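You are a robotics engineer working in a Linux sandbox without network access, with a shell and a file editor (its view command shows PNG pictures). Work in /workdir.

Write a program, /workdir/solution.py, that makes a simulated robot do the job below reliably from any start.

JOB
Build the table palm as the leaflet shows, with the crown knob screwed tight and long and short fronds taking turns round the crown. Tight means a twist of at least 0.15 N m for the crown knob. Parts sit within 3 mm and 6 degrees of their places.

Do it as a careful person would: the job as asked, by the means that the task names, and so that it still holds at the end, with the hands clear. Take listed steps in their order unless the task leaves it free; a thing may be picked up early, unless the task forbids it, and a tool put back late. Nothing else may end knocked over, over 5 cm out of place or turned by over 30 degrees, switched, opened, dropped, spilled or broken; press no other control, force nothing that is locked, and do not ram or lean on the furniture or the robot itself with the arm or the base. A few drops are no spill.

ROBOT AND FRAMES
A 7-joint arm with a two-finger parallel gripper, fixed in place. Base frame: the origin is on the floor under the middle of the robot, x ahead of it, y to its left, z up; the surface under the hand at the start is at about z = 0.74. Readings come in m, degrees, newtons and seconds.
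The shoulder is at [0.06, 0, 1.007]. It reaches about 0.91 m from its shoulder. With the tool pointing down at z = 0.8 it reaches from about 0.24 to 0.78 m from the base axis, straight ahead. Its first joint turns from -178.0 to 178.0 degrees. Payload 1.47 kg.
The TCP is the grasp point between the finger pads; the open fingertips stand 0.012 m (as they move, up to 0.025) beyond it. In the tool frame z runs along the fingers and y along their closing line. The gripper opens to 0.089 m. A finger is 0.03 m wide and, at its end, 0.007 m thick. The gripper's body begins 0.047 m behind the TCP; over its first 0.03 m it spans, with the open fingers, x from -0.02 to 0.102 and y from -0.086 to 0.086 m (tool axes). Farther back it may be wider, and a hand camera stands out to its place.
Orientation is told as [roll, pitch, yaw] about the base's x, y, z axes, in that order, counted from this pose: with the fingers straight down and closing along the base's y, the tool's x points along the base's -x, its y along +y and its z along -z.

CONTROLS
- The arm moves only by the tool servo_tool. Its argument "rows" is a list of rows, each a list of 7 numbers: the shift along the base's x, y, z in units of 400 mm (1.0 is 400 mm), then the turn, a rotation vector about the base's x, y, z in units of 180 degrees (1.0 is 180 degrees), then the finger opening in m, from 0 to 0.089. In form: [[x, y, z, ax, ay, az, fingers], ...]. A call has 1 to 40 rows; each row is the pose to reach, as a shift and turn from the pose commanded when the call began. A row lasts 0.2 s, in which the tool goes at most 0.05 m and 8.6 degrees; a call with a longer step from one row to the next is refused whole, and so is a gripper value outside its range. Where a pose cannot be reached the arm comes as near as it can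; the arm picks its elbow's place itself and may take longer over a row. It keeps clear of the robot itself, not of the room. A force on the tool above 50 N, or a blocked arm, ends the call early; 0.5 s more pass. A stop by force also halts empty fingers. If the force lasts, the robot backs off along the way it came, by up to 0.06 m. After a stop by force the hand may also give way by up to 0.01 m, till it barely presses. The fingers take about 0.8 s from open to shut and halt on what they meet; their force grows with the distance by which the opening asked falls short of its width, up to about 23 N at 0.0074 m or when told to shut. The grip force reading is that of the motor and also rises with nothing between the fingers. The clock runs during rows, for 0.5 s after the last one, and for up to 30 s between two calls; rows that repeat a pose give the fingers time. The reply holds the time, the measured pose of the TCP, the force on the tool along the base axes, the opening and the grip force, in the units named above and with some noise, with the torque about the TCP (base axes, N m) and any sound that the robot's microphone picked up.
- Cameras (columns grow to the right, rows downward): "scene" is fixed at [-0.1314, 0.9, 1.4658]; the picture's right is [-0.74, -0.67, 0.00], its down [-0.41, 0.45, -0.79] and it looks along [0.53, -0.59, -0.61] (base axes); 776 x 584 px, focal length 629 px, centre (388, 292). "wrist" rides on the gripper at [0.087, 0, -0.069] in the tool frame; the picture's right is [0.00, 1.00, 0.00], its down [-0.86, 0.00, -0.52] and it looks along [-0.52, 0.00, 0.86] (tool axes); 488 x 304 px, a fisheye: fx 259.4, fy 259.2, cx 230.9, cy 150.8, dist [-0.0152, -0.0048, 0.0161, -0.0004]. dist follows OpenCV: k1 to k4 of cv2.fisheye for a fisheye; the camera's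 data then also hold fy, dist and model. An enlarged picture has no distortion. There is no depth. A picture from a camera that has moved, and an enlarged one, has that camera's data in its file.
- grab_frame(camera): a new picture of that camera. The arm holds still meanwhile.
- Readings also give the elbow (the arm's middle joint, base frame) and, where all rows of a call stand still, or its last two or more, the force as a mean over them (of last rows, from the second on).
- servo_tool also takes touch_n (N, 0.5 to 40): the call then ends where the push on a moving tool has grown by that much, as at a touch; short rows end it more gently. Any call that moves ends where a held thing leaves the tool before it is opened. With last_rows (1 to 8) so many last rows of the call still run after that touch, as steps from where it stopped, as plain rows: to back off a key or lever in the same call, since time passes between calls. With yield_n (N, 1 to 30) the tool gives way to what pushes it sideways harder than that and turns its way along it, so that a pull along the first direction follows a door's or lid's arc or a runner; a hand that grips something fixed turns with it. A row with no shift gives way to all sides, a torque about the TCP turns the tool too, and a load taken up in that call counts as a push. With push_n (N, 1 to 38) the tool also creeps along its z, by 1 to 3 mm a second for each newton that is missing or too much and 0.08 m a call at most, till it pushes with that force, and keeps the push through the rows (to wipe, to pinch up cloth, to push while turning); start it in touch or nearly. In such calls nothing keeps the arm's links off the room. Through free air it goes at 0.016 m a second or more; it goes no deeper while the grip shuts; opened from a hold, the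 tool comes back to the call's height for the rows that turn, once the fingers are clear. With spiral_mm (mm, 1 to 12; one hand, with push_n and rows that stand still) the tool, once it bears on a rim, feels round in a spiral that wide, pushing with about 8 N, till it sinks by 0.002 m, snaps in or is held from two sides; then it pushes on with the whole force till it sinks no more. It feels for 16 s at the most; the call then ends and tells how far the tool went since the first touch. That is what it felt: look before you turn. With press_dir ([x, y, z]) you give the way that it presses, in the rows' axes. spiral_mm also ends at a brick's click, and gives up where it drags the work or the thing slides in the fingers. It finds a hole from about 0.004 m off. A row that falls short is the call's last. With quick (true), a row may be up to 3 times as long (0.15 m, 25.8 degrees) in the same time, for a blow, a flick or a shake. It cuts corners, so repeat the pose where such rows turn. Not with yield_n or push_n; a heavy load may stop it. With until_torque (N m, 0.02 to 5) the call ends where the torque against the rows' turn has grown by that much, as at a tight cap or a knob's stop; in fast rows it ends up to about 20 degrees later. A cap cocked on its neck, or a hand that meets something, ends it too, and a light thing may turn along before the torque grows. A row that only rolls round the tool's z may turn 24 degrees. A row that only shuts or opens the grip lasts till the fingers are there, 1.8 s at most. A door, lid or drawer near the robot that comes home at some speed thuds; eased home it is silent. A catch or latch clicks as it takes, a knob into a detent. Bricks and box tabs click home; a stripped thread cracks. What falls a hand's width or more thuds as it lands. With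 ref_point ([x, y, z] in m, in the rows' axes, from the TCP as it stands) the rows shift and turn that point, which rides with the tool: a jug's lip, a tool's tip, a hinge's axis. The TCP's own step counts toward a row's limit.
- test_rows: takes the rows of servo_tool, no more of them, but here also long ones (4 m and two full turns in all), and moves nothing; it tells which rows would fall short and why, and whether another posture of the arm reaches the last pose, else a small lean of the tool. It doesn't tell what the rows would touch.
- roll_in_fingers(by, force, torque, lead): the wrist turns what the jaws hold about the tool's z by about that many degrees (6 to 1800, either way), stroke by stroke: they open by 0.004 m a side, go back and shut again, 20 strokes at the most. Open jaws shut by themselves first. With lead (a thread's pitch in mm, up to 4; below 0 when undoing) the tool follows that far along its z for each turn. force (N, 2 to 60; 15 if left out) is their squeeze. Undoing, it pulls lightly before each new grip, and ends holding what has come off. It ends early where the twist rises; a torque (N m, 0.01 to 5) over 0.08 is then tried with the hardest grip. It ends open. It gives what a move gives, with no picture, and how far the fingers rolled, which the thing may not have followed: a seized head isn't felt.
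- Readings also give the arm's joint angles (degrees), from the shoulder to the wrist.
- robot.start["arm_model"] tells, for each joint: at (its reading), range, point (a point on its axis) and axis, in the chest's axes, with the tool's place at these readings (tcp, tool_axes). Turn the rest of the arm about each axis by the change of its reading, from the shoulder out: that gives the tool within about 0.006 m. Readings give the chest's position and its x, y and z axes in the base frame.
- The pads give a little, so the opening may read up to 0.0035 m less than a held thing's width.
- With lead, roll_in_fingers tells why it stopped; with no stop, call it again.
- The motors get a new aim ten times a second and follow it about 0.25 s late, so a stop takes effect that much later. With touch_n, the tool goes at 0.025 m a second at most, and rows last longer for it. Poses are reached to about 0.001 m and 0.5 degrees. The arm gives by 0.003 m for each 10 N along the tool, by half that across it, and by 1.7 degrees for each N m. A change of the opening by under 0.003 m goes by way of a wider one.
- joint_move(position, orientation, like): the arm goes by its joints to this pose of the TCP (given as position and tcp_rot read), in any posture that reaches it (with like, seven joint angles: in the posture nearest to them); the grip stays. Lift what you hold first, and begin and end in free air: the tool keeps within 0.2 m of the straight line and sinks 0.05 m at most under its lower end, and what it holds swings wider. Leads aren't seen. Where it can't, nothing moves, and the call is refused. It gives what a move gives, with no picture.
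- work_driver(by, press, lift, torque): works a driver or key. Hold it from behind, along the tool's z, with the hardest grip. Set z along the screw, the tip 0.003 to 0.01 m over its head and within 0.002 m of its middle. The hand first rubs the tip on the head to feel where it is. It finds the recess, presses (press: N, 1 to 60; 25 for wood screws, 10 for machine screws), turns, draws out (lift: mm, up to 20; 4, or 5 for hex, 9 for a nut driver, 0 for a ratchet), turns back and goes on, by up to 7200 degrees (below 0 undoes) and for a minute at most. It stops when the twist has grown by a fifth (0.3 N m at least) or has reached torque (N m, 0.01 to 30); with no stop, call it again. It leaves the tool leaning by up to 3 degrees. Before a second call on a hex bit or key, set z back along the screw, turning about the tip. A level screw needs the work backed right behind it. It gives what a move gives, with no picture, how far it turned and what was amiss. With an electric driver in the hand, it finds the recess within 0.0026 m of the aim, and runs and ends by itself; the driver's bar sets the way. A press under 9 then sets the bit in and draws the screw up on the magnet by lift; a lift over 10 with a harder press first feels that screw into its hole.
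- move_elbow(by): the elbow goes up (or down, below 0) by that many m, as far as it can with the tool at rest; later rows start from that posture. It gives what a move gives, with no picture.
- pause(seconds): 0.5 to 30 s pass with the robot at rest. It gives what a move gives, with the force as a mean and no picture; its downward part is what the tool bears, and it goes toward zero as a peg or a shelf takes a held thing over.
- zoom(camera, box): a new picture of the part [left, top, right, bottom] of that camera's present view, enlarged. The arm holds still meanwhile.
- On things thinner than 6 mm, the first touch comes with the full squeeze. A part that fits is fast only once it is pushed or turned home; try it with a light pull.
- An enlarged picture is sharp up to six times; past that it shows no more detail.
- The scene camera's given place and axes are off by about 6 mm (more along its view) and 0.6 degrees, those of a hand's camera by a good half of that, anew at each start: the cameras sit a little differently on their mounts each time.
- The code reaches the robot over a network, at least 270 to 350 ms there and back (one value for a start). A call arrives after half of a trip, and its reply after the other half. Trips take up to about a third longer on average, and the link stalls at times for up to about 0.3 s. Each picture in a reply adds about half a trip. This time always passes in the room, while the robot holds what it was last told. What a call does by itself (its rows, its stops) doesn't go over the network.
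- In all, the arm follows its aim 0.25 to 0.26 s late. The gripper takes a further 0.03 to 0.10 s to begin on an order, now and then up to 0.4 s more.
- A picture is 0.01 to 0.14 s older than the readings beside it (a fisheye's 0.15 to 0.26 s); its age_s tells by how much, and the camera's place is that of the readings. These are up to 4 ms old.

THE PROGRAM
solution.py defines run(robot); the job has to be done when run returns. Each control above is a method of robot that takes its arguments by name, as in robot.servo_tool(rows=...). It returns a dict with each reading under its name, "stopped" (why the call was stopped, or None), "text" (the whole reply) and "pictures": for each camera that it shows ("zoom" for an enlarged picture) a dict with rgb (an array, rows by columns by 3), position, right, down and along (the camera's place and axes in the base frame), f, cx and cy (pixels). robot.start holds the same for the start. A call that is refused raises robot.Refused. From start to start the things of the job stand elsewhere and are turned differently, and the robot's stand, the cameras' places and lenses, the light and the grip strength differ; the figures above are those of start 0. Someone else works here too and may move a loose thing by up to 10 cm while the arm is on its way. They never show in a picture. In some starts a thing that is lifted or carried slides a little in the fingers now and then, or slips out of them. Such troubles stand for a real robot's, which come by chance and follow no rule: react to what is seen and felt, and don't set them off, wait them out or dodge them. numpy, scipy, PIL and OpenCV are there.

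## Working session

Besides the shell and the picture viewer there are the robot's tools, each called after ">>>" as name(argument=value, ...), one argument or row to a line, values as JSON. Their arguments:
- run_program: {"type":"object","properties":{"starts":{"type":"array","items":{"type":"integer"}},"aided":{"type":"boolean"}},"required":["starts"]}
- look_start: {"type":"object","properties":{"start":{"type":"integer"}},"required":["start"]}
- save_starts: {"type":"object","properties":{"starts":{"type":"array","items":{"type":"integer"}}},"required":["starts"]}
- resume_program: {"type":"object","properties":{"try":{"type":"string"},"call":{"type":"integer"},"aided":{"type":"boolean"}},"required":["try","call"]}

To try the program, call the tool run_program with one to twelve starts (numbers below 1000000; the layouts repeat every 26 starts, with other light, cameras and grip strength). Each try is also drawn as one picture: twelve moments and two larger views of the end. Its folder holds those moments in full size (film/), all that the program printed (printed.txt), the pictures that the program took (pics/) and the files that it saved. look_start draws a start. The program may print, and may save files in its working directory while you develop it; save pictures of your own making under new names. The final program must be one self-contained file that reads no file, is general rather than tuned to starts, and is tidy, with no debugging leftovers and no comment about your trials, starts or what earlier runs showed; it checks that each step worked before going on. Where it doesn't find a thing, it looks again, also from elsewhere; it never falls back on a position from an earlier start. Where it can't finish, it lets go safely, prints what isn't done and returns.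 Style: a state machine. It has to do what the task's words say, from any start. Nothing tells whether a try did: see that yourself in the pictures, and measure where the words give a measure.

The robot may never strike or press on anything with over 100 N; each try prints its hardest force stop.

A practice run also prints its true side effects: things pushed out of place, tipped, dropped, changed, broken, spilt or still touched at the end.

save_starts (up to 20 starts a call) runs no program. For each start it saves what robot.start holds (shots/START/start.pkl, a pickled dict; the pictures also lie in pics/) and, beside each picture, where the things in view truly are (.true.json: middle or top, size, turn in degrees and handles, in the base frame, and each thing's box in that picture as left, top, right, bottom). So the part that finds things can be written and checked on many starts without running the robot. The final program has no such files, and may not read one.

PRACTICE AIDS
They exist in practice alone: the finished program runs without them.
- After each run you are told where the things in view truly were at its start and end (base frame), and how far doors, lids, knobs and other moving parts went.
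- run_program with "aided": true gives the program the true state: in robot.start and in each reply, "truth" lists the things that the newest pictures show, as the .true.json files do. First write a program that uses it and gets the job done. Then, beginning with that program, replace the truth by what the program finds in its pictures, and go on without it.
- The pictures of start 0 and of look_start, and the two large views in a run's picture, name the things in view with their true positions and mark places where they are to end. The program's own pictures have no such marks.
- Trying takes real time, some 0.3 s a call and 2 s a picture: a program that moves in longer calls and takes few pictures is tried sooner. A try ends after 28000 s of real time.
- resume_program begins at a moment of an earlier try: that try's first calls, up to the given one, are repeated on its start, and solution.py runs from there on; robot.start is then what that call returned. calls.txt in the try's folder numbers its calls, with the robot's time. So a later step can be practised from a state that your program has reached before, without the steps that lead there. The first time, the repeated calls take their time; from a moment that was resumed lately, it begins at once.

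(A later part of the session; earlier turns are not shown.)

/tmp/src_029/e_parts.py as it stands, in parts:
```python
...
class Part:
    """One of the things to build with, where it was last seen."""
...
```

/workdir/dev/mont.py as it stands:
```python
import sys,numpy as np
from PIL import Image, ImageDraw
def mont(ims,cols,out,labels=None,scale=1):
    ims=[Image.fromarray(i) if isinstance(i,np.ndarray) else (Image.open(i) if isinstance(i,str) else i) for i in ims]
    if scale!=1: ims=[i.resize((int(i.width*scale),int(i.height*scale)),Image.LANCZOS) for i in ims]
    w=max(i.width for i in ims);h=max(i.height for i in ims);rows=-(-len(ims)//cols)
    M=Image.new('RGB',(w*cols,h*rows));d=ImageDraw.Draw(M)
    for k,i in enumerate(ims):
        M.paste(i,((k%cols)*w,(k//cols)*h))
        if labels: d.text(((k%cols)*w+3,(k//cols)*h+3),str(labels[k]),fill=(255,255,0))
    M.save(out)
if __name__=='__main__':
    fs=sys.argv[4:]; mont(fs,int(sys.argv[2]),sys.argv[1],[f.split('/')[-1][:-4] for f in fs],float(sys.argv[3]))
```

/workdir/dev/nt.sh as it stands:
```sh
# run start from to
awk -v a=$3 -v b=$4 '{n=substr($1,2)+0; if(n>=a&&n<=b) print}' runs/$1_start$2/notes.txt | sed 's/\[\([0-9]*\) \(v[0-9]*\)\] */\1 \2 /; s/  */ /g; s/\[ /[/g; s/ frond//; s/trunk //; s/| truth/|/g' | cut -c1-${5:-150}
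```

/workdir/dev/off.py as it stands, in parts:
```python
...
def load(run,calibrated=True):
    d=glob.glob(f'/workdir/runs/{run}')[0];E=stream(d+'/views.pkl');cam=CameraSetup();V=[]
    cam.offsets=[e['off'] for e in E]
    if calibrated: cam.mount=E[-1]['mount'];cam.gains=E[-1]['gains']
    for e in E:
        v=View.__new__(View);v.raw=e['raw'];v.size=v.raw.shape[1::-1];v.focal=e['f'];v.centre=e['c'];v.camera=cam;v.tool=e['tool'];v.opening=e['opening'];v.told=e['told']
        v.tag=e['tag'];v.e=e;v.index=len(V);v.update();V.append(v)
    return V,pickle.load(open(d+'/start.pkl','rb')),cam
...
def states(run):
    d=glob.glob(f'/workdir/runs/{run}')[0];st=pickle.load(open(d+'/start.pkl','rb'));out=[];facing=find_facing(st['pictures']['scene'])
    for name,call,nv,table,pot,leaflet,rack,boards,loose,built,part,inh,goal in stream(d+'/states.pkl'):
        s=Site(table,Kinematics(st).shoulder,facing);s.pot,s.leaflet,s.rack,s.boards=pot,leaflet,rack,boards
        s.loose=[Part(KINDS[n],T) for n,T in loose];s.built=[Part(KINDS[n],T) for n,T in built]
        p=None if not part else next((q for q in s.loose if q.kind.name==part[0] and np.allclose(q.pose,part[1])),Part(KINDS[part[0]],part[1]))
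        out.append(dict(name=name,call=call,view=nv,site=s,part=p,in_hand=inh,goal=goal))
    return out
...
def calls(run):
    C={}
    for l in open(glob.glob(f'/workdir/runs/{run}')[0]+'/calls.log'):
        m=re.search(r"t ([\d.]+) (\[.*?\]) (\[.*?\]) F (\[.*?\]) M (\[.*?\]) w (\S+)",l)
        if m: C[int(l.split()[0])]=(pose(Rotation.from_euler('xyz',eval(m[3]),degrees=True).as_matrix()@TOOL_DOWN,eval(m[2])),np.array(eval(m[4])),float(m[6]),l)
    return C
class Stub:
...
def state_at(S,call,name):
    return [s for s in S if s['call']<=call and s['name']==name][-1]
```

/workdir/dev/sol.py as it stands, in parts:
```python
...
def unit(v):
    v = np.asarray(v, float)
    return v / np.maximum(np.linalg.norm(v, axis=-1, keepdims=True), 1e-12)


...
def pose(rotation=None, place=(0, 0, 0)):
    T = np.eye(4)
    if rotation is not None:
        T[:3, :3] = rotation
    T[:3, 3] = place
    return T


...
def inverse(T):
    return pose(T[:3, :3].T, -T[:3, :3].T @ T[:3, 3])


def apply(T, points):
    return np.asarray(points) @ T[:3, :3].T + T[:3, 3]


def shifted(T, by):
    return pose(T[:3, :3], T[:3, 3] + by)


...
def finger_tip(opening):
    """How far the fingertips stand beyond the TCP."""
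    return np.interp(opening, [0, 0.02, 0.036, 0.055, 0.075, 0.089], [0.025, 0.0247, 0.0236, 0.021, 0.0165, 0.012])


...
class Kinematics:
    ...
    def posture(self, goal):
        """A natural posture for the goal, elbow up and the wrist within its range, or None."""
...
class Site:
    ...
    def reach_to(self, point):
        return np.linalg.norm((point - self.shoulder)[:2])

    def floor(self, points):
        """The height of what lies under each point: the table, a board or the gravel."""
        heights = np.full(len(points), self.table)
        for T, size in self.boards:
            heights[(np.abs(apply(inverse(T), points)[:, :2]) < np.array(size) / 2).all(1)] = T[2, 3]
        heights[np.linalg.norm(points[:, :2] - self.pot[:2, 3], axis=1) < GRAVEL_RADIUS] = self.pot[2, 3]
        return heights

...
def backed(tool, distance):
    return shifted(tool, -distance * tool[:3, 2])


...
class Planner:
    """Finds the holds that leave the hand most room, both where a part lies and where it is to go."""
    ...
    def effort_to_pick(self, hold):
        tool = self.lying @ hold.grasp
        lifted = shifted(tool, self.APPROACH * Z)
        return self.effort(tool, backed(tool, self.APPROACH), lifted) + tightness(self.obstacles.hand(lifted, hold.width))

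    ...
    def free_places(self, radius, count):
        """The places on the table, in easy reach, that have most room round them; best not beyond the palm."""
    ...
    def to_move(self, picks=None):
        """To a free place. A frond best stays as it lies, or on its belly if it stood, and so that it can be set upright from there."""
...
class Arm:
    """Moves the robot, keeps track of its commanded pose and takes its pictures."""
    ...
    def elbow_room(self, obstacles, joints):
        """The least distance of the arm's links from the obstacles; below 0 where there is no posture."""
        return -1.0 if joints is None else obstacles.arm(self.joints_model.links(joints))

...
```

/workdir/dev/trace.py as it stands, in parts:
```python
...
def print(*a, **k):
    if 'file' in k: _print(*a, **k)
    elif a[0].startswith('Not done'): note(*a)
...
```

```bash
cd /workdir && export OMP_NUM_THREADS=1 && sed -n '/^class Frond/,/^class Part/p' src/e_parts.py | head -120 && cat > /tmp/t4.py <<'E'
import sys;sys.path.insert(0,'/workdir/dev')
from off import *
import os
for d in sorted(glob.glob('/workdir/runs/02[0-9]_*')):
    run=os.path.basename(d)
    try: S=states(run)
    except Exception as e: continue
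    C=calls(run)
    for i,s in enumerate(S):
        if s['name']=='lift' and s['part'] is not None and isinstance(s['part'].kind,Frond) and abs(s['part'].pose[2,1])>0.6:
            p=s['part'];k=p.kind;n=s['call']
            while n not in C: n-=1
            tool,F,w,l=C[n]
            along=unit(k.neck-k.heel);b=np.cross(along,Y)
            y=p.pose[:3,:3].T@tool[:3,1];y=y*np.sign(y@b)
            roll=np.degrees(np.arctan2(y@Y,y@b))*np.sign(p.pose[2,1]);yaw=np.degrees(np.arcsin(y@along))
            z=p.pose[:3,:3].T@tool[:3,2]
            st=apply(inverse(tool)@p.pose,np.array([k.heel,k.neck]));dep=finger_tip(w)-st[:,2]
            print(run,n,k.name[:5],'tilt',round(p.tilt),'roll',round(roll),'yaw',round(yaw),'lean',round(np.degrees(np.arcsin(z@along))),'x',(1000*st[:,0]).round(),'dep',(1000*dep).round(),'w',w,[t['name'] for t in S[i+1:i+3]])
E
python /tmp/t4.py | sort -k3,3 -s | cut -c1-150
```

```text
class Frond(Shape):
    """A frond. Its frame is where the tab meets the stalk, the tab pointing down and the blade along x."""
    TAB, THICKNESS, BREADTH = 0.018, 0.008, 0.0125
    SAG = pose(spin(3.3 * Y), [0.001, 0, 0.0015])

    def __init__(self, name, stalk, rib, widths, sweep, droop, margin, rests):
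        stalk = np.insert(np.vstack([[(-4, 0), (4, 0)], stalk]), 1, 0, axis=1) / 1000
        u = np.linspace(0, 1, 24)[:, None]
        spine = np.hstack([(1 - u) ** 3, 3 * u * (1 - u) ** 2, 3 * u * u * (1 - u), u ** 3]) @ np.insert(rib, 1, 0, axis=1) / 1000
        along = unit(np.gradient(spine, axis=0, edge_order=2))
        width = np.polynomial.chebyshev.chebval(2 * u - 1, widths) / 1000
        rise = along * np.polyval(sweep, width) - np.cross(along, Y) * np.polyval(droop, width)
        tips = [spine + rise + side * width * Y for side in (1, -1)]
        leaflets = [np.stack([spine - 0.0035 * along, belly - 0.0018 * along, tip, belly + 0.0018 * along,
                              spine + 0.0035 * along], 1) for tip in tips for belly in [0.2 * spine + 0.8 * tip]]
        joints = np.vstack([stalk[3:5].mean(0), spine[2::3]])
        girth = np.linspace(0.002, 0.0006, len(joints))[:, None, None] * np.array([Y, -Y, Z - X, X - Z])
        ribs = [np.vstack((joints[:, None] + girth)[i:i + 2]) for i in range(len(joints) - 1)]
        tab = np.vstack([box(0.008, 0.005, -0.0155, 0), box(0.0056, 0.0026, -self.TAB, 0)])
        super().__init__([np.vstack([stalk + 0.0035 * Y, stalk - 0.0035 * Y]), tab, *np.vstack(leaflets), *ribs])
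        self.name, self.cloud, self.tip = name, filled(self.pieces, 0.004), spine[-1]
        self.heel, self.neck = 0.004 * Z, stalk[2:5].mean(0)
        self.blade_cloud = filled(np.vstack(leaflets), 0.004)
        self.blade = Obstacles([(filled([side[0] for side in leaflets], 0.002), 0.0025),
                                (filled(np.vstack([side[1:] for side in leaflets]), 0.003), margin)], lambda points: -1.0, None)
        self.stalk_marks = np.linspace(self.heel, self.neck, 8)
        self.blade_marks = np.vstack([(0.3 * spine + 0.7 * tip)[1::3] for tip in tips] + [spine[[0, 8, 16, 23]]])
        self.belly_pitch = dict(rests)[0]
        self.rests = [self.lying(roll, pitch) for roll, pitch in rests]
        self.rests.append(pose(spin(3 * Y), (BOARD_HEIGHT + self.TAB) * Z - self.middle[0] * X))

    def lying(self, roll, pitch):
        turn = spin(pitch * Y) @ spin(roll * X)
        return pose(turn, [*(-turn @ self.middle)[:2], -(self.points @ turn[2]).min()])


BROWN, YELLOW = ((-0.6, 0.2), (-0.16, 0.65)), ((-0.45, 0.45), (-0.02, 1.5))
GREEN, BRASS = ((0.15, 0.2), (0.55, 0.95)), ((-0.55, 0.5), (0.1, 1.8))
FOOT = Round("trunk foot", [(5.5, 0), (7.5, 0), (27, 0), (26.8, 9), (17.3, 26), (5.5, 26)], [3],
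             0.053, (2, 5), (0, 120, 180), BROWN)
SECTION = Round("trunk section", [(5.5, 0), (7.5, 0), (14.3, 0), (15.1, 6), (18.7, 25), (14, 27), (5.5, 27)], [3, 5],
                0.036, (9, 24), (0, 82, 180), BROWN)
COCONUTS = Round("coconut ring", [(5.5, 0), (16, 0), (22, 2), (25.5, 8), (22, 14), (16, 16), (5.5, 16)], [2, 3, 4],
                 0.048, (2, 7), (0, 90), YELLOW)
CROWN = Round("crown", [(5.5, 0), (26, 0), (29, 5), (29, 22), (5.5, 22)], [], 0.058, (5, 14), (0, 90, 180), GREEN)
KNOB = Round("crown knob", [(2.7, 0), (9, 0), (9, 6), (12.8, 7), (12.8, 22), (2, 30)], [2, 3, 4, 5],
             0.0255, (8, 15), (0, 90), BRASS)
LONG = Frond("long frond", [(35.6, 23.1), (34.4, 29.6), (28.2, 30.2), (-3.9, 10.3)],
             [(36.8, 29.1), (65.5, 54.0), (111.9, 36.8), (123.5, 13.4)], (18.4, -3.4, -7.3), (0.395, -0.001), (0.29, -0.0027),
             0.0055, [(0, 13), (180, -18), (72, 0), (-72, 0)])
SHORT = Frond("short frond", [(26.1, 31.4), (26.0, 39.2), (18.8, 40.6), (-3.9, 10.9)],
              [(23.8, 40.6), (35.6, 73.5), (75.4, 88.3), (96.9, 73.1)], (16.4, -3.0, -6.6), (0.265, 0.0006), (0.18, 0.0002),
              0.003, [(68, 11), (-68, 11), (0, 42), (180, -48)])
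TRUNK = [FOOT] + [SECTION] * 4 + [COCONUTS, CROWN]
ROUNDS = [FOOT, SECTION, COCONUTS, CROWN, KNOB]
SLOTS = [pose(spin(45 * k * Z), 0.02035 * heading(45 * k) + CROWN.height * Z) for k in range(8)]
SLOT_EDGES = rectangle(0.0086, 0.0056, count=6)
HOLDER_EDGES = np.vstack([rectangle(*HOLDER_SIZE, count=8), SLOT_EDGES])
CROWN_EDGES = np.vstack([CROWN.rim] + [np.hstack([apply(slot, SLOT_EDGES[:, :3]), SLOT_EDGES[:, 3:] @ slot[:3, :3].T])
                                        for slot in SLOTS])


class Part:
020_start104 604 short tilt 68 roll 0 yaw 0 lean -40 x [ 12. -19.] dep [-15.  11.] w 0.0125 ['park', 'inspect']
020_start104 767 short tilt 68 roll 0 yaw 0 lean 0 x [ 23. -18.] dep [3. 3.] w 0.0132 ['set_down', 'inspect']
020_start104 800 short tilt 69 roll 0 yaw 0 lean -30 x [-19.  16.] dep [-11.   9.] w 0.0132 ['park', 'inspect']
020_start106 1081 short tilt 76 roll 0 yaw 0 lean -40 x [-16.  15.] dep [-11.  15.] w 0.013 ['park', 'recover']
020_start106 1154 short tilt 70 roll 0 yaw 0 lean -30 x [-15.  20.] dep [-11.   9.] w 0.0122 ['park', 'inspect']
020_start107 721 short tilt 67 roll 0 yaw 0 lean -40 x [-12.  19.] dep [-15.  11.] w 0.0124 ['park', 'inspect']
020_start108 639 short tilt 67 roll 0 yaw 0 lean -40 x [ 12. -19.] dep [-15.  11.] w 0.0128 ['park', 'inspect']
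020_start108 762 short tilt 82 roll 0 yaw 0 lean -50 x [  9. -17.] dep [-18.  13.] w 0.0126 ['park', 'inspect']
020_start110 684 short tilt 66 roll 0 yaw 0 lean 0 x [ 24. -17.] dep [1. 1.] w 0.0137 ['set_down', 'recover']
020_start110 718 short tilt 66 roll -27 yaw 0 lean -40 x [ 17. -14.] dep [-9. 17.] w 0.0147 ['park', 'recover']
020_start111 837 short tilt 66 roll 0 yaw 0 lean -30 x [-15.  20.] dep [-12.   9.] w 0.0128 ['park', 'inspect']
020_start111 945 short tilt 68 roll 0 yaw 0 lean -30 x [-16.  20.] dep [-11.   9.] w 0.0123 ['park', 'inspect']
020_start113 971 short tilt 70 roll 0 yaw 0 lean -40 x [-11.  20.] dep [-16.  10.] w 0.0127 ['park', 'recover']
020_start114 691 short tilt 56 roll -41 yaw 0 lean -30 x [-18.  17.] dep [-8. 12.] w 0.0149 ['park', 'inspect']
020_start115 821 short tilt 66 roll 0 yaw 0 lean -40 x [ 11. -20.] dep [-15.  11.] w 0.0129 ['park', 'inspect']
020_start115 911 short tilt 68 roll 0 yaw 0 lean -40 x [ 13. -18.] dep [-16.  10.] w 0.0127 ['park', 'inspect']
025_start130 381 short tilt 69 roll 0 yaw 0 lean 0 x [ 26. -15.] dep [1. 1.] w 0.0132 ['set_down', 'inspect']
025_start130 847 short tilt 70 roll 0 yaw 0 lean -30 x [-15.  20.] dep [-11.   9.] w 0.0128 ['park', 'inspect']
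025_start130 983 short tilt 69 roll 0 yaw 0 lean -30 x [-19.  16.] dep [-11.   9.] w 0.0122 ['park', 'inspect']
025_start132 801 short tilt 75 roll 0 yaw 0 lean -30 x [-19.  17.] dep [-8. 12.] w 0.0127 ['park', 'inspect']
025_start133 705 short tilt 67 roll 0 yaw 0 lean -30 x [-15.  20.] dep [-11.   9.] w 0.0127 ['park', 'inspect']
025_start138 783 short tilt 66 roll 0 yaw 0 lean -30 x [-19.  16.] dep [-11.   9.] w 0.0129 ['park', 'inspect']
025_start139 935 short tilt 70 roll 0 yaw 0 lean -30 x [-20.  16.] dep [-10.  10.] w 0.013 ['park', 'inspect']
025_start140 481 short tilt 56 roll -42 yaw 0 lean -30 x [-18.  17.] dep [-9. 12.] w 0.0146 ['recover', 'set_down']
025_start140 902 short tilt 70 roll 0 yaw 0 lean -30 x [-19.  16.] dep [-11.   9.] w 0.0128 ['park', 'recover']
025_start140 952 short tilt 70 roll 0 yaw 0 lean -40 x [ 12. -19.] dep [-15.  11.] w 0.0125 ['park', 'recover']
025_start140 1169 short tilt 68 roll 0 yaw 0 lean -30 x [-15.  20.] dep [-11.   9.] w 0.0127 ['park', 'inspect']
025_start141 754 short tilt 69 roll 0 yaw 0 lean -30 x [-19.  16.] dep [-11.   9.] w 0.0129 ['park', 'inspect']
025_start141 861 short tilt 69 roll 0 yaw 0 lean -30 x [-18.  17.] dep [-11.   9.] w 0.0129 ['park', 'inspect']
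026_start13 496 short tilt 67 roll 0 yaw 0 lean 0 x [ 26. -15.] dep [0. 0.] w 0.0132 ['set_down', 'inspect']
026_start13 896 short tilt 69 roll 0 yaw 0 lean -30 x [-16.  19.] dep [-12.   8.] w 0.0128 ['park', 'inspect']
026_start13 1201 short tilt 67 roll -27 yaw 0 lean 0 x [-19.  21.] dep [8. 8.] w 0.0151 ['set_down', 'inspect']
026_start13 1240 short tilt 68 roll 0 yaw 0 lean -40 x [-8. 24.] dep [-11.  15.] w 0.0126 ['park', 'inspect']
026_start15 390 short tilt 67 roll -28 yaw 0 lean -30 x [-19.  16.] dep [-8. 12.] w 0.0149 ['recover', 'set_down']
026_start15 719 short tilt 68 roll 0 yaw 0 lean -30 x [-16.  20.] dep [-11.   9.] w 0.0125 ['park', 'inspect']
026_start15 809 short tilt 68 roll 0 yaw 0 lean -30 x [-15.  20.] dep [-12.   9.] w 0.0128 ['park', 'inspect']
026_start16 404 short tilt 67 roll 0 yaw 0 lean -40 x [-12.  19.] dep [-15.  11.] w 0.0123 ['park', 'inspect']
026_start18 823 short tilt 70 roll 0 yaw 0 lean -40 x [ 12. -19.] dep [-16.  10.] w 0.0125 ['park', 'inspect']
026_start22 416 short tilt 69 roll 0 yaw 0 lean 0 x [-22.  19.] dep [1. 1.] w 0.013 ['set_down', 'inspect']
026_start22 759 short tilt 67 roll 0 yaw 0 lean -40 x [-12.  19.] dep [-15.  11.] w 0.0121 ['park', 'inspect']
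026_start22 892 short tilt 68 roll 0 yaw 0 lean -30 x [-15.  20.] dep [-11.   9.] w 0.0126 ['park', 'inspect']
026_start22 984 short tilt 68 roll 0 yaw 0 lean -10 x [-21.  19.] dep [-2.  5.] w 0.0129 ['set_down', 'recover']
027_start23 715 short tilt 69 roll 0 yaw 0 lean -40 x [ 13. -18.] dep [-15.  11.] w 0.0126 ['recover', 'survey']
027_start25 956 short tilt 67 roll 0 yaw 0 lean -30 x [-15.  20.] dep [-12.   9.] w 0.0123 ['park', 'inspect']
027_start43 440 short tilt 57 roll -35 yaw 0 lean -40 x [-13.  19.] dep [-15.  11.] w 0.0147 ['recover', 'set_down']
027_start43 836 short tilt 68 roll 0 yaw 0 lean -30 x [-15.  20.] dep [-12.   8.] w 0.0129 ['park', 'inspect']
027_start43 940 short tilt 68 roll 0 yaw 0 lean -10 x [-21.  19.] dep [-2.  5.] w 0.0132 ['set_down', 'inspect']
027_start43 982 short tilt 70 roll 0 yaw 0 lean -30 x [-20.  16.] dep [-11.   9.] w 0.0127 ['park', 'inspect']
027_start47 507 short tilt 67 roll 0 yaw 0 lean -20 x [-22.  17.] dep [-7.  7.] w 0.0129 ['set_down', 'inspect']
027_start47 871 short tilt 71 roll -23 yaw 0 lean -30 x [-18.  17.] dep [-8. 13.] w 0.0148 ['recover', 'set_down']
027_start47 908 short tilt 68 roll -27 yaw 0 lean -30 x [-19.  16.] dep [-8. 12.] w 0.0147 ['recover', 'set_down']
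027_start47 951 short tilt 70 roll 0 yaw 0 lean -30 x [-14.  21.] dep [-8. 12.] w 0.0127 ['park', 'inspect']
027_start48 519 short tilt 67 roll 0 yaw 0 lean -30 x [-19.  17.] dep [-12.   9.] w 0.0122 ['park', 'inspect']
027_start48 561 short tilt 69 roll 0 yaw 0 lean 0 x [-21.  19.] dep [3. 3.] w 0.013 ['set_down', 'recover']
027_start48 1020 short tilt 67 roll 0 yaw 0 lean -40 x [-13.  18.] dep [-14.  12.] w 0.0121 ['park', 'inspect']
027_start69 403 short tilt 57 roll -35 yaw 0 lean -30 x [-15.  20.] dep [-10.  10.] w 0.0145 ['recover', 'set_down']
027_start69 765 short tilt 69 roll 0 yaw 0 lean -30 x [-15.  20.] dep [-11.   9.] w 0.0129 ['park', 'inspect']
027_start69 859 short tilt 68 roll 0 yaw 0 lean -10 x [-20.  20.] dep [-2.  5.] w 0.0135 ['set_down', 'inspect']
027_start69 898 short tilt 70 roll 0 yaw 0 lean -30 x [-15.  20.] dep [-11.   9.] w 0.0126 ['park', 'inspect']
029_start165 952 short tilt 70 roll 0 yaw 0 lean -40 x [-11.  20.] dep [-15.  11.] w 0.0122 ['park', 'inspect']
029_start38 963 short tilt 71 roll 0 yaw 0 lean -30 x [-20.  16.] dep [-12.   9.] w 0.0122 ['park', 'inspect']
029_start44 921 short tilt 71 roll 0 yaw 0 lean -30 x [-18.  17.] dep [-11.   9.] w 0.0129 ['park', 'inspect']
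029_start49 386 short tilt 69 roll 0 yaw 0 lean -40 x [ 12. -19.] dep [-15.  11.] w 0.0123 ['park', 'inspect']
029_start50 561 short tilt 70 roll 0 yaw 0 lean -30 x [-19.  17.] dep [-11.   9.] w 0.0126 ['park', 'inspect']
029_start51 576 short tilt 66 roll 0 yaw 0 lean -30 x [-15.  21.] dep [-12.   9.] w 0.0127 ['park', 'inspect']
029_start66 407 short tilt 69 roll 0 yaw 0 lean -40 x [ 12. -19.] dep [-15.  11.] w 0.0124 ['park', 'inspect']
029_start73 534 short tilt 67 roll 0 yaw 0 lean -20 x [-21.  18.] dep [-8.  6.] w 0.013 ['set_down', 'inspect']
029_start73 917 short tilt 69 roll -22 yaw 0 lean -40 x [ 17. -14.] dep [-10.  17.] w 0.0148 ['recover', 'set_down']
029_start73 955 short tilt 70 roll 0 yaw 0 lean -30 x [-23.  12.] dep [-11.   9.] w 0.013 ['park', 'recover']
029_start73 995 short tilt 66 roll -27 yaw 0 lean -40 x [ 17. -15.] dep [-9. 17.] w 0.0152 ['recover', 'set_down']
029_start73 1036 short tilt 69 roll 0 yaw 0 lean -40 x [ 11. -20.] dep [-15.  11.] w 0.0128 ['park', 'inspect']
029_start74 395 short tilt 68 roll 0 yaw 0 lean -30 x [-15.  21.] dep [-11.   9.] w 0.0128 ['park', 'inspect']
029_start74 434 short tilt 69 roll 0 yaw 0 lean 0 x [-20.  21.] dep [2. 2.] w 0.0135 ['set_down', 'inspect']
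029_start74 809 short tilt 66 roll 0 yaw 0 lean -30 x [-15.  21.] dep [-12.   9.] w 0.0128 ['park', 'inspect']
029_start74 892 short tilt 67 roll -26 yaw 0 lean -30 x [-19.  16.] dep [-8. 12.] w 0.015 ['recover', 'set_down']
029_start74 924 short tilt 67 roll -28 yaw 0 lean -30 x [-19.  17.] dep [-8. 12.] w 0.0147 ['recover', 'set_down']
029_start74 958 short tilt 69 roll -22 yaw 0 lean -40 x [ 16. -15.] dep [-9. 17.] w 0.0145 ['recover', 'set_down']
029_start74 990 short tilt 67 roll -28 yaw 0 lean -30 x [-19.  16.] dep [-8. 12.] w 0.0146 ['recover', 'set_down']
```

```bash
cd /workdir && export OMP_NUM_THREADS=1 && cat > /tmp/t5.py <<'E'
import sys;sys.path.insert(0,'/workdir/dev')
from off import *
for run,n in (('029_start74',892),('029_start74',924),('029_start74',958),('029_start74',990),('029_start73',917),('029_start73',995),('027_start47',871),('027_start47',908),('026_start15',390),('026_start13',1201),('027_start43',440),('027_start69',403),('025_start140',481)):
    S=states(run);st=pickle.load(open(f'/workdir/runs/{run}/start.pkl','rb'));a=Arm(Stub(st))
    s=state_at(S,n,'pick');site,p=s['site'],s['part']
    P=Planner(a,site,p)
    low=apply(p.pose,p.kind.points)[:,2].min()-site.floor(p.pose[None,:3,3])[0]
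    stalk=apply(p.pose,p.kind.pieces[0])[:,2].min()-site.floor(p.pose[None,:3,3])[0]
    good=[(round(c,1),round(P.effort_to_pick(h),1)) for c,o,h in P.picks if h.grasp[2,2]<-0.31]
    print(run,n,'tilt',round(p.tilt,1),'z',round(1000*(p.pose[2,3]-site.table),1),'table',round(site.table,4),'low',round(low*1000,1),round(stalk*1000,1),'r',round(site.reach_to(p.pose[:3,3]),3),'picks',len(P.picks),len(good),good[:3])
    for dz in (0.001,0.002):
        q=Part(p.kind,shifted(p.pose,dz*Z));site2=copy.copy(site);site2.loose=[q if x is p else x for x in site.loose]
        P=Planner(a,site2,q);good=[(round(c,1),round(P.effort_to_pick(h),1)) for c,o,h in P.picks if h.grasp[2,2]<-0.31]
        print('    dz',dz,len(P.picks),len(good),good[:3])
E
python /tmp/t5.py; sed -n '/^def fit_frond/,/^def find_fronds/p;/^def refit/,/^def still_there/p' src/e_parts.py
```

```text
029_start74 892 tilt 66.9 z 8.0 table 0.7404 low -1.3 3.9 r 0.67 picks 154 24 [(np.float64(14.4), inf), (np.float64(17.1), inf), (np.float64(17.2), inf)]
    dz 0.001 227 43 [(np.float64(14.0), inf), (np.float64(14.3), inf), (np.float64(14.4), inf)]
    dz 0.002 293 56 [(np.float64(13.7), inf), (np.float64(13.9), inf), (np.float64(14.0), inf)]
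029_start74 924 tilt 66.4 z 8.9 table 0.7404 low -0.6 4.8 r 0.647 picks 184 26 [(np.float64(14.5), inf), (np.float64(17.1), inf), (np.float64(17.2), inf)]
    dz 0.001 256 44 [(np.float64(14.0), inf), (np.float64(14.3), inf), (np.float64(14.3), inf)]
    dz 0.002 339 66 [(np.float64(13.8), inf), (np.float64(13.8), inf), (np.float64(13.9), inf)]
029_start74 958 tilt 69.1 z 8.0 table 0.7404 low -0.6 4.0 r 0.647 picks 205 32 [(np.float64(13.9), inf), (np.float64(14.2), inf), (np.float64(14.2), inf)]
    dz 0.001 275 50 [(np.float64(13.6), inf), (np.float64(13.8), inf), (np.float64(13.9), inf)]
    dz 0.002 352 70 [(np.float64(12.5), inf), (np.float64(13.2), inf), (np.float64(13.5), inf)]
029_start74 990 tilt 66.3 z 8.9 table 0.7404 low -0.6 4.7 r 0.646 picks 190 30 [(np.float64(14.3), inf), (np.float64(17.0), inf), (np.float64(17.2), inf)]
    dz 0.001 260 46 [(np.float64(14.0), inf), (np.float64(14.1), inf), (np.float64(14.2), inf)]
    dz 0.002 346 68 [(np.float64(13.1), inf), (np.float64(13.6), inf), (np.float64(13.7), inf)]
029_start73 917 tilt 69.3 z 15.9 table 0.7401 low -0.6 3.9 r 0.674 picks 185 18 [(np.float64(13.9), inf), (np.float64(14.3), inf), (np.float64(14.9), inf)]
    dz 0.001 243 24 [(np.float64(13.6), inf), (np.float64(13.9), inf), (np.float64(13.9), inf)]
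    dz 0.002 318 36 [(np.float64(12.5), inf), (np.float64(13.2), inf), (np.float64(13.5), inf)]
029_start73 995 tilt 66.5 z 16.4 table 0.7401 low -1.0 4.3 r 0.674 picks 163 12 [(np.float64(14.7), inf), (np.float64(17.2), inf), (np.float64(17.7), inf)]
    dz 0.001 227 20 [(np.float64(14.3), inf), (np.float64(14.7), inf), (np.float64(16.0), inf)]
    dz 0.002 292 34 [(np.float64(13.3), inf), (np.float64(13.6), inf), (np.float64(14.0), inf)]
027_start47 871 tilt 69.6 z 16.7 table 0.7405 low -0.9 4.6 r 0.543 picks 233 36 [(np.float64(13.9), inf), (np.float64(14.1), np.float64(12.4)), (np.float64(14.1), inf)]
    dz 0.001 303 52 [(np.float64(13.6), inf), (np.float64(13.8), inf), (np.float64(13.9), np.float64(12.6))]
    dz 0.002 383 70 [(np.float64(12.5), inf), (np.float64(13.1), inf), (np.float64(13.5), inf)]
027_start47 908 tilt 67.2 z 17.1 table 0.7405 low -0.7 4.9 r 0.54 picks 196 30 [(np.float64(14.2), inf), (np.float64(16.9), inf), (np.float64(17.2), inf)]
    dz 0.001 270 46 [(np.float64(14.0), inf), (np.float64(14.0), inf), (np.float64(14.2), inf)]
    dz 0.002 355 68 [(np.float64(13.1), inf), (np.float64(13.5), inf), (np.float64(13.7), inf)]
026_start15 390 tilt 66.5 z 9.9 table 0.74 low 0.5 5.8 r 0.407 picks 0 0 []
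    dz 0.001 0 0 []
    dz 0.002 0 0 []
026_start13 1201 tilt 66.8 z 16.9 table 0.7402 low -0.4 4.8 r 0.543 picks 177 16 [(np.float64(14.3), inf), (np.float64(17.0), inf), (np.float64(17.2), inf)]
    dz 0.001 239 24 [(np.float64(14.0), inf), (np.float64(14.0), inf), (np.float64(14.3), inf)]
    dz 0.002 313 36 [(np.float64(13.1), inf), (np.float64(13.6), inf), (np.float64(13.7), inf)]
027_start43 440 tilt 56.5 z -4.6 table 0.7401 low -16.3 -8.5 r 0.231 picks 0 0 []
    dz 0.001 0 0 []
    dz 0.002 0 0 []
027_start69 403 tilt 56.6 z -4.8 table 0.7398 low -16.5 -8.7 r 0.232 picks 0 0 []
    dz 0.001 0 0 []
    dz 0.002 0 0 []
025_start140 481 tilt 55.1 z 1.5 table 0.7403 low -10.9 -2.6 r 0.183 picks 0 0 []
    dz 0.001 0 0 []
    dz 0.002 0 0 []
def fit_frond(views, frond, site, covers, cells, **options):
    """Refines a frond's pose. A tab that stands in a holder is left out of the comparison."""
    if site.holder_of(frond) is not None:
        covers = covers + [apply(frond.pose, box(0.012, 0.01, -Frond.TAB - 0.002, 0))]
    T, overlap, sights = fit_outline(views, frond.kind, frond.pose, ANYHOW, cells, greenness, covers, **options)
    return Part(frond.kind, T, overlap * min(sights / 0.5, 1))


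def find_fronds(views, site, field, ground, covers):
def refit(views, part, site):
    """A part's pose from close pictures, with a quality that tells whether it is there at all."""
    kind, covers = part.kind, site.covers(part)
    if isinstance(kind, Frond):
        found = fit_frond(views, part, site, covers, (0.003, 0.0015, 0.0007))
        if site.holder_of(found) is not None:
            roll = np.degrees(np.arcsin(found.pose[2, 1])) * unit(np.cross(found.pose[:3, 1], Z))
            found.pose = nudged(found.pose, np.r_[0, 0, 0, -roll], np.zeros(3))
        return found if found.quality > 0.7 else None
    found = fit_round(views, kind, part.pose, covers)[0]
    if found.tilt < (25 if kind is KNOB else 5):
        T = kind.resting(0, 0, np.r_[found.middle[:2], site.floor(found.middle[None])])
        found.pose = (fit_outline(views, kind, T, SHIFT, (0.001, 0.0005), brassiness, covers, 0.3) if kind is KNOB else
                      fit_edges(views, kind.hole, shifted(T, (found.middle[2] - apply(T, kind.middle)[2]) * Z), SHIFT, (0.0015, 0.001)))[0]
        found.pose[2, 3] = T[2, 3] if abs(found.pose[2, 3] - T[2, 3]) < 0.003 else found.pose[2, 3]
    return found if found.quality > 0.75 else None


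def on_trunk(view, part):
    """Whether the part's top shows its colour, and evenly, on either side of the rod."""
    top = apply(part.pose, part.kind.height * Z)
    arcs = [top + 0.0138 * np.array([heading(azimuth_of(top - view.eye) + side * turn) for turn in range(45, 91, 5)]) for side in (1, -1)]
    return all(part.kind.colour_share(view, arc) > 0.75 and view.sample(contrast(view), view.project(arc))[:, 1].std() < 0.17
               for arc in arcs)


def guess_crown(views, wide_views, site):
    """The crown's pose to a degree or so: from its rim and its dark slots, and in wide pictures from its fronds."""
    def darkness(T):
        return -sum(view.sample(contrast(view), view.project(apply(T, slots)))[:, 1].mean() for view in views)

    def leafiness(T):
        return sum(np.mean([view.sample(greenness(view), view.project(apply(T, marks))).mean()
                            for view in showing(wide_views, apply(T, marks.mean(0)))] or [0.5]) for marks in blades)

    crown = site.crown()
    rim = fit_edges(views, CROWN.rim, crown.pose, SLIDE, (0.004, 0.002), covers=site.covers(crown))[0]
    slots = [slot[:3, 3] + 0.002 * k * slot[:3, 0] for slot in SLOTS for k in (-1, 0, 1)]
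    blades = [apply(inverse(crown.pose) @ frond.pose, frond.kind.blade_marks) for frond in site.planted()]
    turned = {turn: pose(spin((azimuth_of(rim[:3, 0]) + turn) * Z), rim[:3, 3]) for turn in range(-60, 61)}
    rough = max(range(-50, 51), key=lambda turn: leafiness(turned[turn]) - abs(turn) / 150)
    return max((turned[rough + turn] for turn in (range(-8, 9) if blades else range(-22, 23))),
               key=lambda T: darkness(T) + 3 * leafiness(T))


def fit_crown(views, site, covers=()):
    """The pose of the crown on the trunk from its rim and its slots, or None."""
    crown = site.crown()
    above = [body for part in site.loose + site.built if part.middle[2] > crown.middle[2] for body in part.bodies]
    T, support = fit_edges(views, CROWN_EDGES, crown.pose, FLAT, (0.002, 0.0012, 0.001), stiffness=0.05,
                           covers=above + list(covers))
    return T if support > 0.45 else None


def palm_still_there(view, site, covers):
    """Whether the crown, or else the knob or the pot, is seen in its place."""
    T = fit_crown([view], site, covers)
    if T is not None:
        return np.less(gap(T, site.crown().pose), (0.002, 3)).all()
    knob = next(part for part in site.built if part.kind is KNOB)
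    fronds = [body for frond in site.planted() for body in frond.bodies] + covers
    T, overlap, _ = fit_outline([view], KNOB, knob.pose, SLIDE, (0.002, 0.001), brassiness, fronds)
    pot = fit_pot([view], site.pot, covers=site.covers()[1:] + covers)
    return (overlap > 0.55 and gap(T, knob.pose)[0] < 0.006) or (pot is not None and gap(pot, site.pot)[0] < 0.002)


def still_there(view, part, site):
```

```bash
cd /workdir && bash dev/nt.sh 029 74 410 470 160 | grep -v '>> \(choose\|recover\|inspect\)'; echo; bash dev/nt.sh 029 73 510 560 160 | grep -v '>> \(choose\|recover\|inspect\)'; echo; bash dev/nt.sh 027 47 855 955 160 | grep -v '>> \(choose\|recover\|inspect\)'
```

```text
419 v78 refit q0.96 moved 0.7 [319.9 -87.2 766.7] yaw180 tilt3.4
425 v80 refit q0.91 moved 0.5 [702.3 48.9 749.1] yaw162 tilt69.3
425 v80 >> pick short t 886.1
425 v80 plan set_down cost 17.8 tilt 24/24 tip [12. -2. 21.] x [0.6 0. 0.8] goal [727. -79.5 748.9] yaw128 tilt69.3
429 v81 refit q0.91 moved 0.2 [702.2 49.1 749. ] yaw162 tilt69.2
434 v81 width 0.0135
434 v81 >> lift short t 904.5
437 v81 >> set_down short t 908.8
441 v81 press 2 part at [727.2 -79.1 748.5] off [0.3 0.3 10.6] F [-0.8 0.7 0.1]
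450 v83 refit q0.93 moved 2.0 [726. -78. 749.7] yaw127 tilt67.5
459 v85 refit q0.95 moved 1.6 [321.7 -152.3 765.8] yaw0 tilt3.3
459 v85 >> pick long t 943.5
459 v85 plan plant cost 8.6 tilt 7/10 tip [16. 0. 9.] x [1. 0. 0.2] goal [509.7 158.3 950.4] yaw25 tilt0.0
466 v86 refit q0.95 moved 0.1 [321.7 -152.3 765.7] yaw0 tilt3.3
469 v86 width 0.008
469 v86 >> lift long t 966.1

517 v99 crownfit (array([0.1, 0.1, 0. ]), np.float64(-0.1), '', 'my yaw', np.float64(-105.2))
517 v99 crown [286.8 443.7 928.1] yaw-105 tilt0.0 
517 v99 >> look_ahead crown knob t 1019.5
525 v101 refit q0.93 moved 1.8 [459.3 439.6 749.7] yaw106 tilt67.3
525 v101 >> pick short t 1038.6
525 v101 plan set_down cost 19.6 tilt 29/29 tip [13. -1. 22.] x [0.5 -0.3 0.8] goal [40.4 673.4 759.1] yaw-40 tilt67.3
528 v102 refit q0.92 moved 0.4 [459.3 439.4 749.4] yaw107 tilt67.4
534 v102 ease 0.013 0.013 6.6 [0.09 -0.17 0.09]
534 v102 width 0.013
534 v102 >> lift short t 1058.5
537 v102 >> set_down short t 1062.8
542 v102 press 2 part at [40. 673.7 756.3] off [-0.4 0.2 8.2] F [-0.1 0.3 0.3]
554 v104 refit q0.95 moved 1.9 [41.9 673.5 756.3] yaw-39 tilt69.1

861 v136 holder [-1.3 0.5 0. ]
861 v136 >> pick short t 1488.1
861 v136 plan park cost 19.8 tilt 30/66 tip [12. -2. 21.] x [0.5 -0.5 0.7] goal [362.7 163.3 766.5] yaw-135 tilt0.0
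866 v137 refit q0.91 moved 0.2 [89.9 541.9 757.1] yaw117 tilt70.9
871 v137 width 0.0148
871 v137 >> lift short t 1506.7
874 v137 !! lift Trouble the short has rolled between the fingers
874 v137 >> set_down short t 1510.8
878 v137 press 2 part at [89.8 540.9 760.8] off [-0.1 -1. 14.6] F [-0.7 1.6 -0.4]
887 v139 refit q0.93 moved 4.1 [91.9 539.4 757.6] yaw114 tilt67.2
898 v141 holder [0.2 0.3 0. ]
898 v141 >> pick short t 1549.9
898 v141 plan park cost 29.7 tilt 33/66 tip [12. -2. 21.] x [0.5 -0.5 0.7] goal [362.9 163.7 766.5] yaw-135 tilt0.0
903 v142 refit q0.91 moved 0.1 [91.9 539.5 757.7] yaw115 tilt67.9
908 v142 width 0.0147
908 v142 >> lift short t 1567.2
911 v142 !! lift Trouble the short has rolled between the fingers
911 v142 >> set_down short t 1571.2
915 v142 press 2 part at [91.9 539.1 763.2] off [-0.2 -0.4 16.5] F [0.1 -0.9 0.3]
927 v144 refit q0.92 moved 8.0 [94.9 538.5 755.9] yaw110 tilt69.0
941 v146 holder [-0. -0.2 0. ]
941 v146 >> pick short t 1616.4
941 v146 plan park cost 77.8 tilt 30/66 tip [9. 0. 17.] x [0.5 -0.5 0.7] goal [362.9 163.5 766.5] yaw-135 tilt0.0
946 v147 refit q0.91 moved 0.3 [94.9 538.5 756.2] yaw110 tilt69.7
951 v147 width 0.0127
951 v147 >> lift short t 1635.3
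954 v147 >> park short t 1639.4
```

```bash
cd /workdir && export OMP_NUM_THREADS=1 && cat > /tmp/t6.py <<'E'
import sys;sys.path.insert(0,'/workdir/dev')
from off import *
for run,n in (('029_start74',892),('029_start74',924),('029_start73',917),('027_start47',871)):
    S=states(run);st=pickle.load(open(f'/workdir/runs/{run}/start.pkl','rb'));a=Arm(Stub(st))
    s=state_at(S,n,'pick');site,p=s['site'],s['part']
    P=Planner(a,site,p);print(run,n,'pot',site.pot[:3,3],'part',p.pose[:3,3])
    for c,o,h in [x for x in P.picks if x[2].grasp[2,2]<-0.31][:3]:
        tool=p.pose@h.grasp
        for T in (tool,backed(tool,0.055),shifted(tool,0.055*Z)):
            j=a.joints_model.posture(T);print('  ',None if j is None else j.round(),round(a.elbow_room(P.obstacles,j),3))
    print(np.array(P.free_places(p.kind.reach,6)))
    t=time.time();pl=P.to_move();print('move',None if pl is None else (pl.cost,pl.goal[:3,3]),time.time()-t)
E
python /tmp/t6.py
```

```text
029_start74 892 pot [0.4912 0.1501 0.7784] part [ 0.7257 -0.0781  0.7483]
   [ 10.  44. -12.  94. -38.  31. -34.] -0.039
   [ 11.  36.  -9.  98. -39.  36. -33.] -0.015
   [  9.  38.  -9.  95. -37.  37. -38.] 0.001
   [ 11.  44. -12.  93. -38.  32. -34.] -0.038
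   [ 12.  36.  -9.  98. -39.  36. -33.] -0.013
   [  9.  38.  -9.  94. -37.  37. -38.] -0.001
   [ 14.  48. -11.  86. -43.  45. -28.] -0.033
   [ 16.  42.  -9.  89. -43.  50. -28.] -0.034
   [ 13.  42.  -9.  87. -42.  49. -32.] -0.027
[[ 0.7195 -0.0229  0.7404]
 [ 0.7135 -0.0917  0.7404]
 [ 0.6809 -0.1547  0.7404]
 [ 0.7183  0.0462  0.7404]
 [ 0.6541 -0.0834  0.7404]
 [ 0.6227 -0.1402  0.7404]]
move (np.float64(30.059396243808436), array([ 0.6349, -0.1884,  0.7497])) 2.1723053455352783
029_start74 924 pot [0.4912 0.1501 0.7784] part [ 0.7055 -0.037   0.7493]
   None -1.0
   None -1.0
   None -1.0
   None -1.0
   None -1.0
   None -1.0
   None -1.0
   None -1.0
   None -1.0
[[ 0.7135 -0.0917  0.7404]
 [ 0.7003 -0.1595  0.7404]
 [ 0.7195 -0.0229  0.7404]
 [ 0.7183  0.0462  0.7404]
 [ 0.6508 -0.1041  0.7404]
 [ 0.6367 -0.1653  0.7404]]
move None 2.6472058296203613
029_start73 917 pot [0.287  0.4431 0.7781] part [0.0417 0.6732 0.756 ]
   [ 77.  38.  12. 103.  36.  23. 152.] -0.001
   [ 78.  29.   9. 108.  37.  29. 151.] 0.006
   [ 80.  31.   8. 104.  34.  29. 156.] 0.025
   [ 78.  39.  12. 102.  35.  24. 153.] -0.001
   [ 78.  30.   9. 106.  37.  29. 152.] 0.007
   [ 80.  32.   9. 102.  34.  30. 156.] 0.026
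   [ 77.  37.  12. 104.  36.  23. 151.] -0.001
   [ 78.  29.   9. 109.  38.  28. 150.] 0.005
   [ 80.  31.   9. 105.  35.  29. 155.] 0.024
[[ 0.06    0.6199  0.7481]
 [-0.009   0.6563  0.7481]
 [ 0.129   0.6563  0.7481]
 [ 0.0991  0.5585  0.7481]
 [-0.0027  0.5966  0.7481]
 [ 0.5801  0.4062  0.7401]]
move (np.float64(20.100615655944058), array([0.0668, 0.5115, 0.7566])) 1.2701632976531982
027_start47 871 pot [0.2466 0.3542 0.7785] part [0.0901 0.542  0.7572]
   [91. 59. -2. 56. -8. 93. 33.] 0.044
   None -1.0
   [ 91.  56.  -1.  53.  -8. 100.  32.] 0.039
   [91. 58. -2. 59. -8. 92. 33.] 0.041
   [ 92.  68.  -2.  33.  -8. 108.  32.] 0.166
   [91. 54. -1. 56. -8. 98. 32.] 0.174
   None -1.0
   None -1.0
   None -1.0
[[0.0914 0.5993 0.7485]
 [0.0276 0.6193 0.7485]
 [0.4754 0.513  0.7405]
 [0.4195 0.5536 0.7405]
 [0.0945 0.6592 0.7485]
 [0.1601 0.6322 0.7485]]
move (np.float64(15.84910616389618), array([0.1328, 0.56  , 0.7581])) 1.1854116916656494
```

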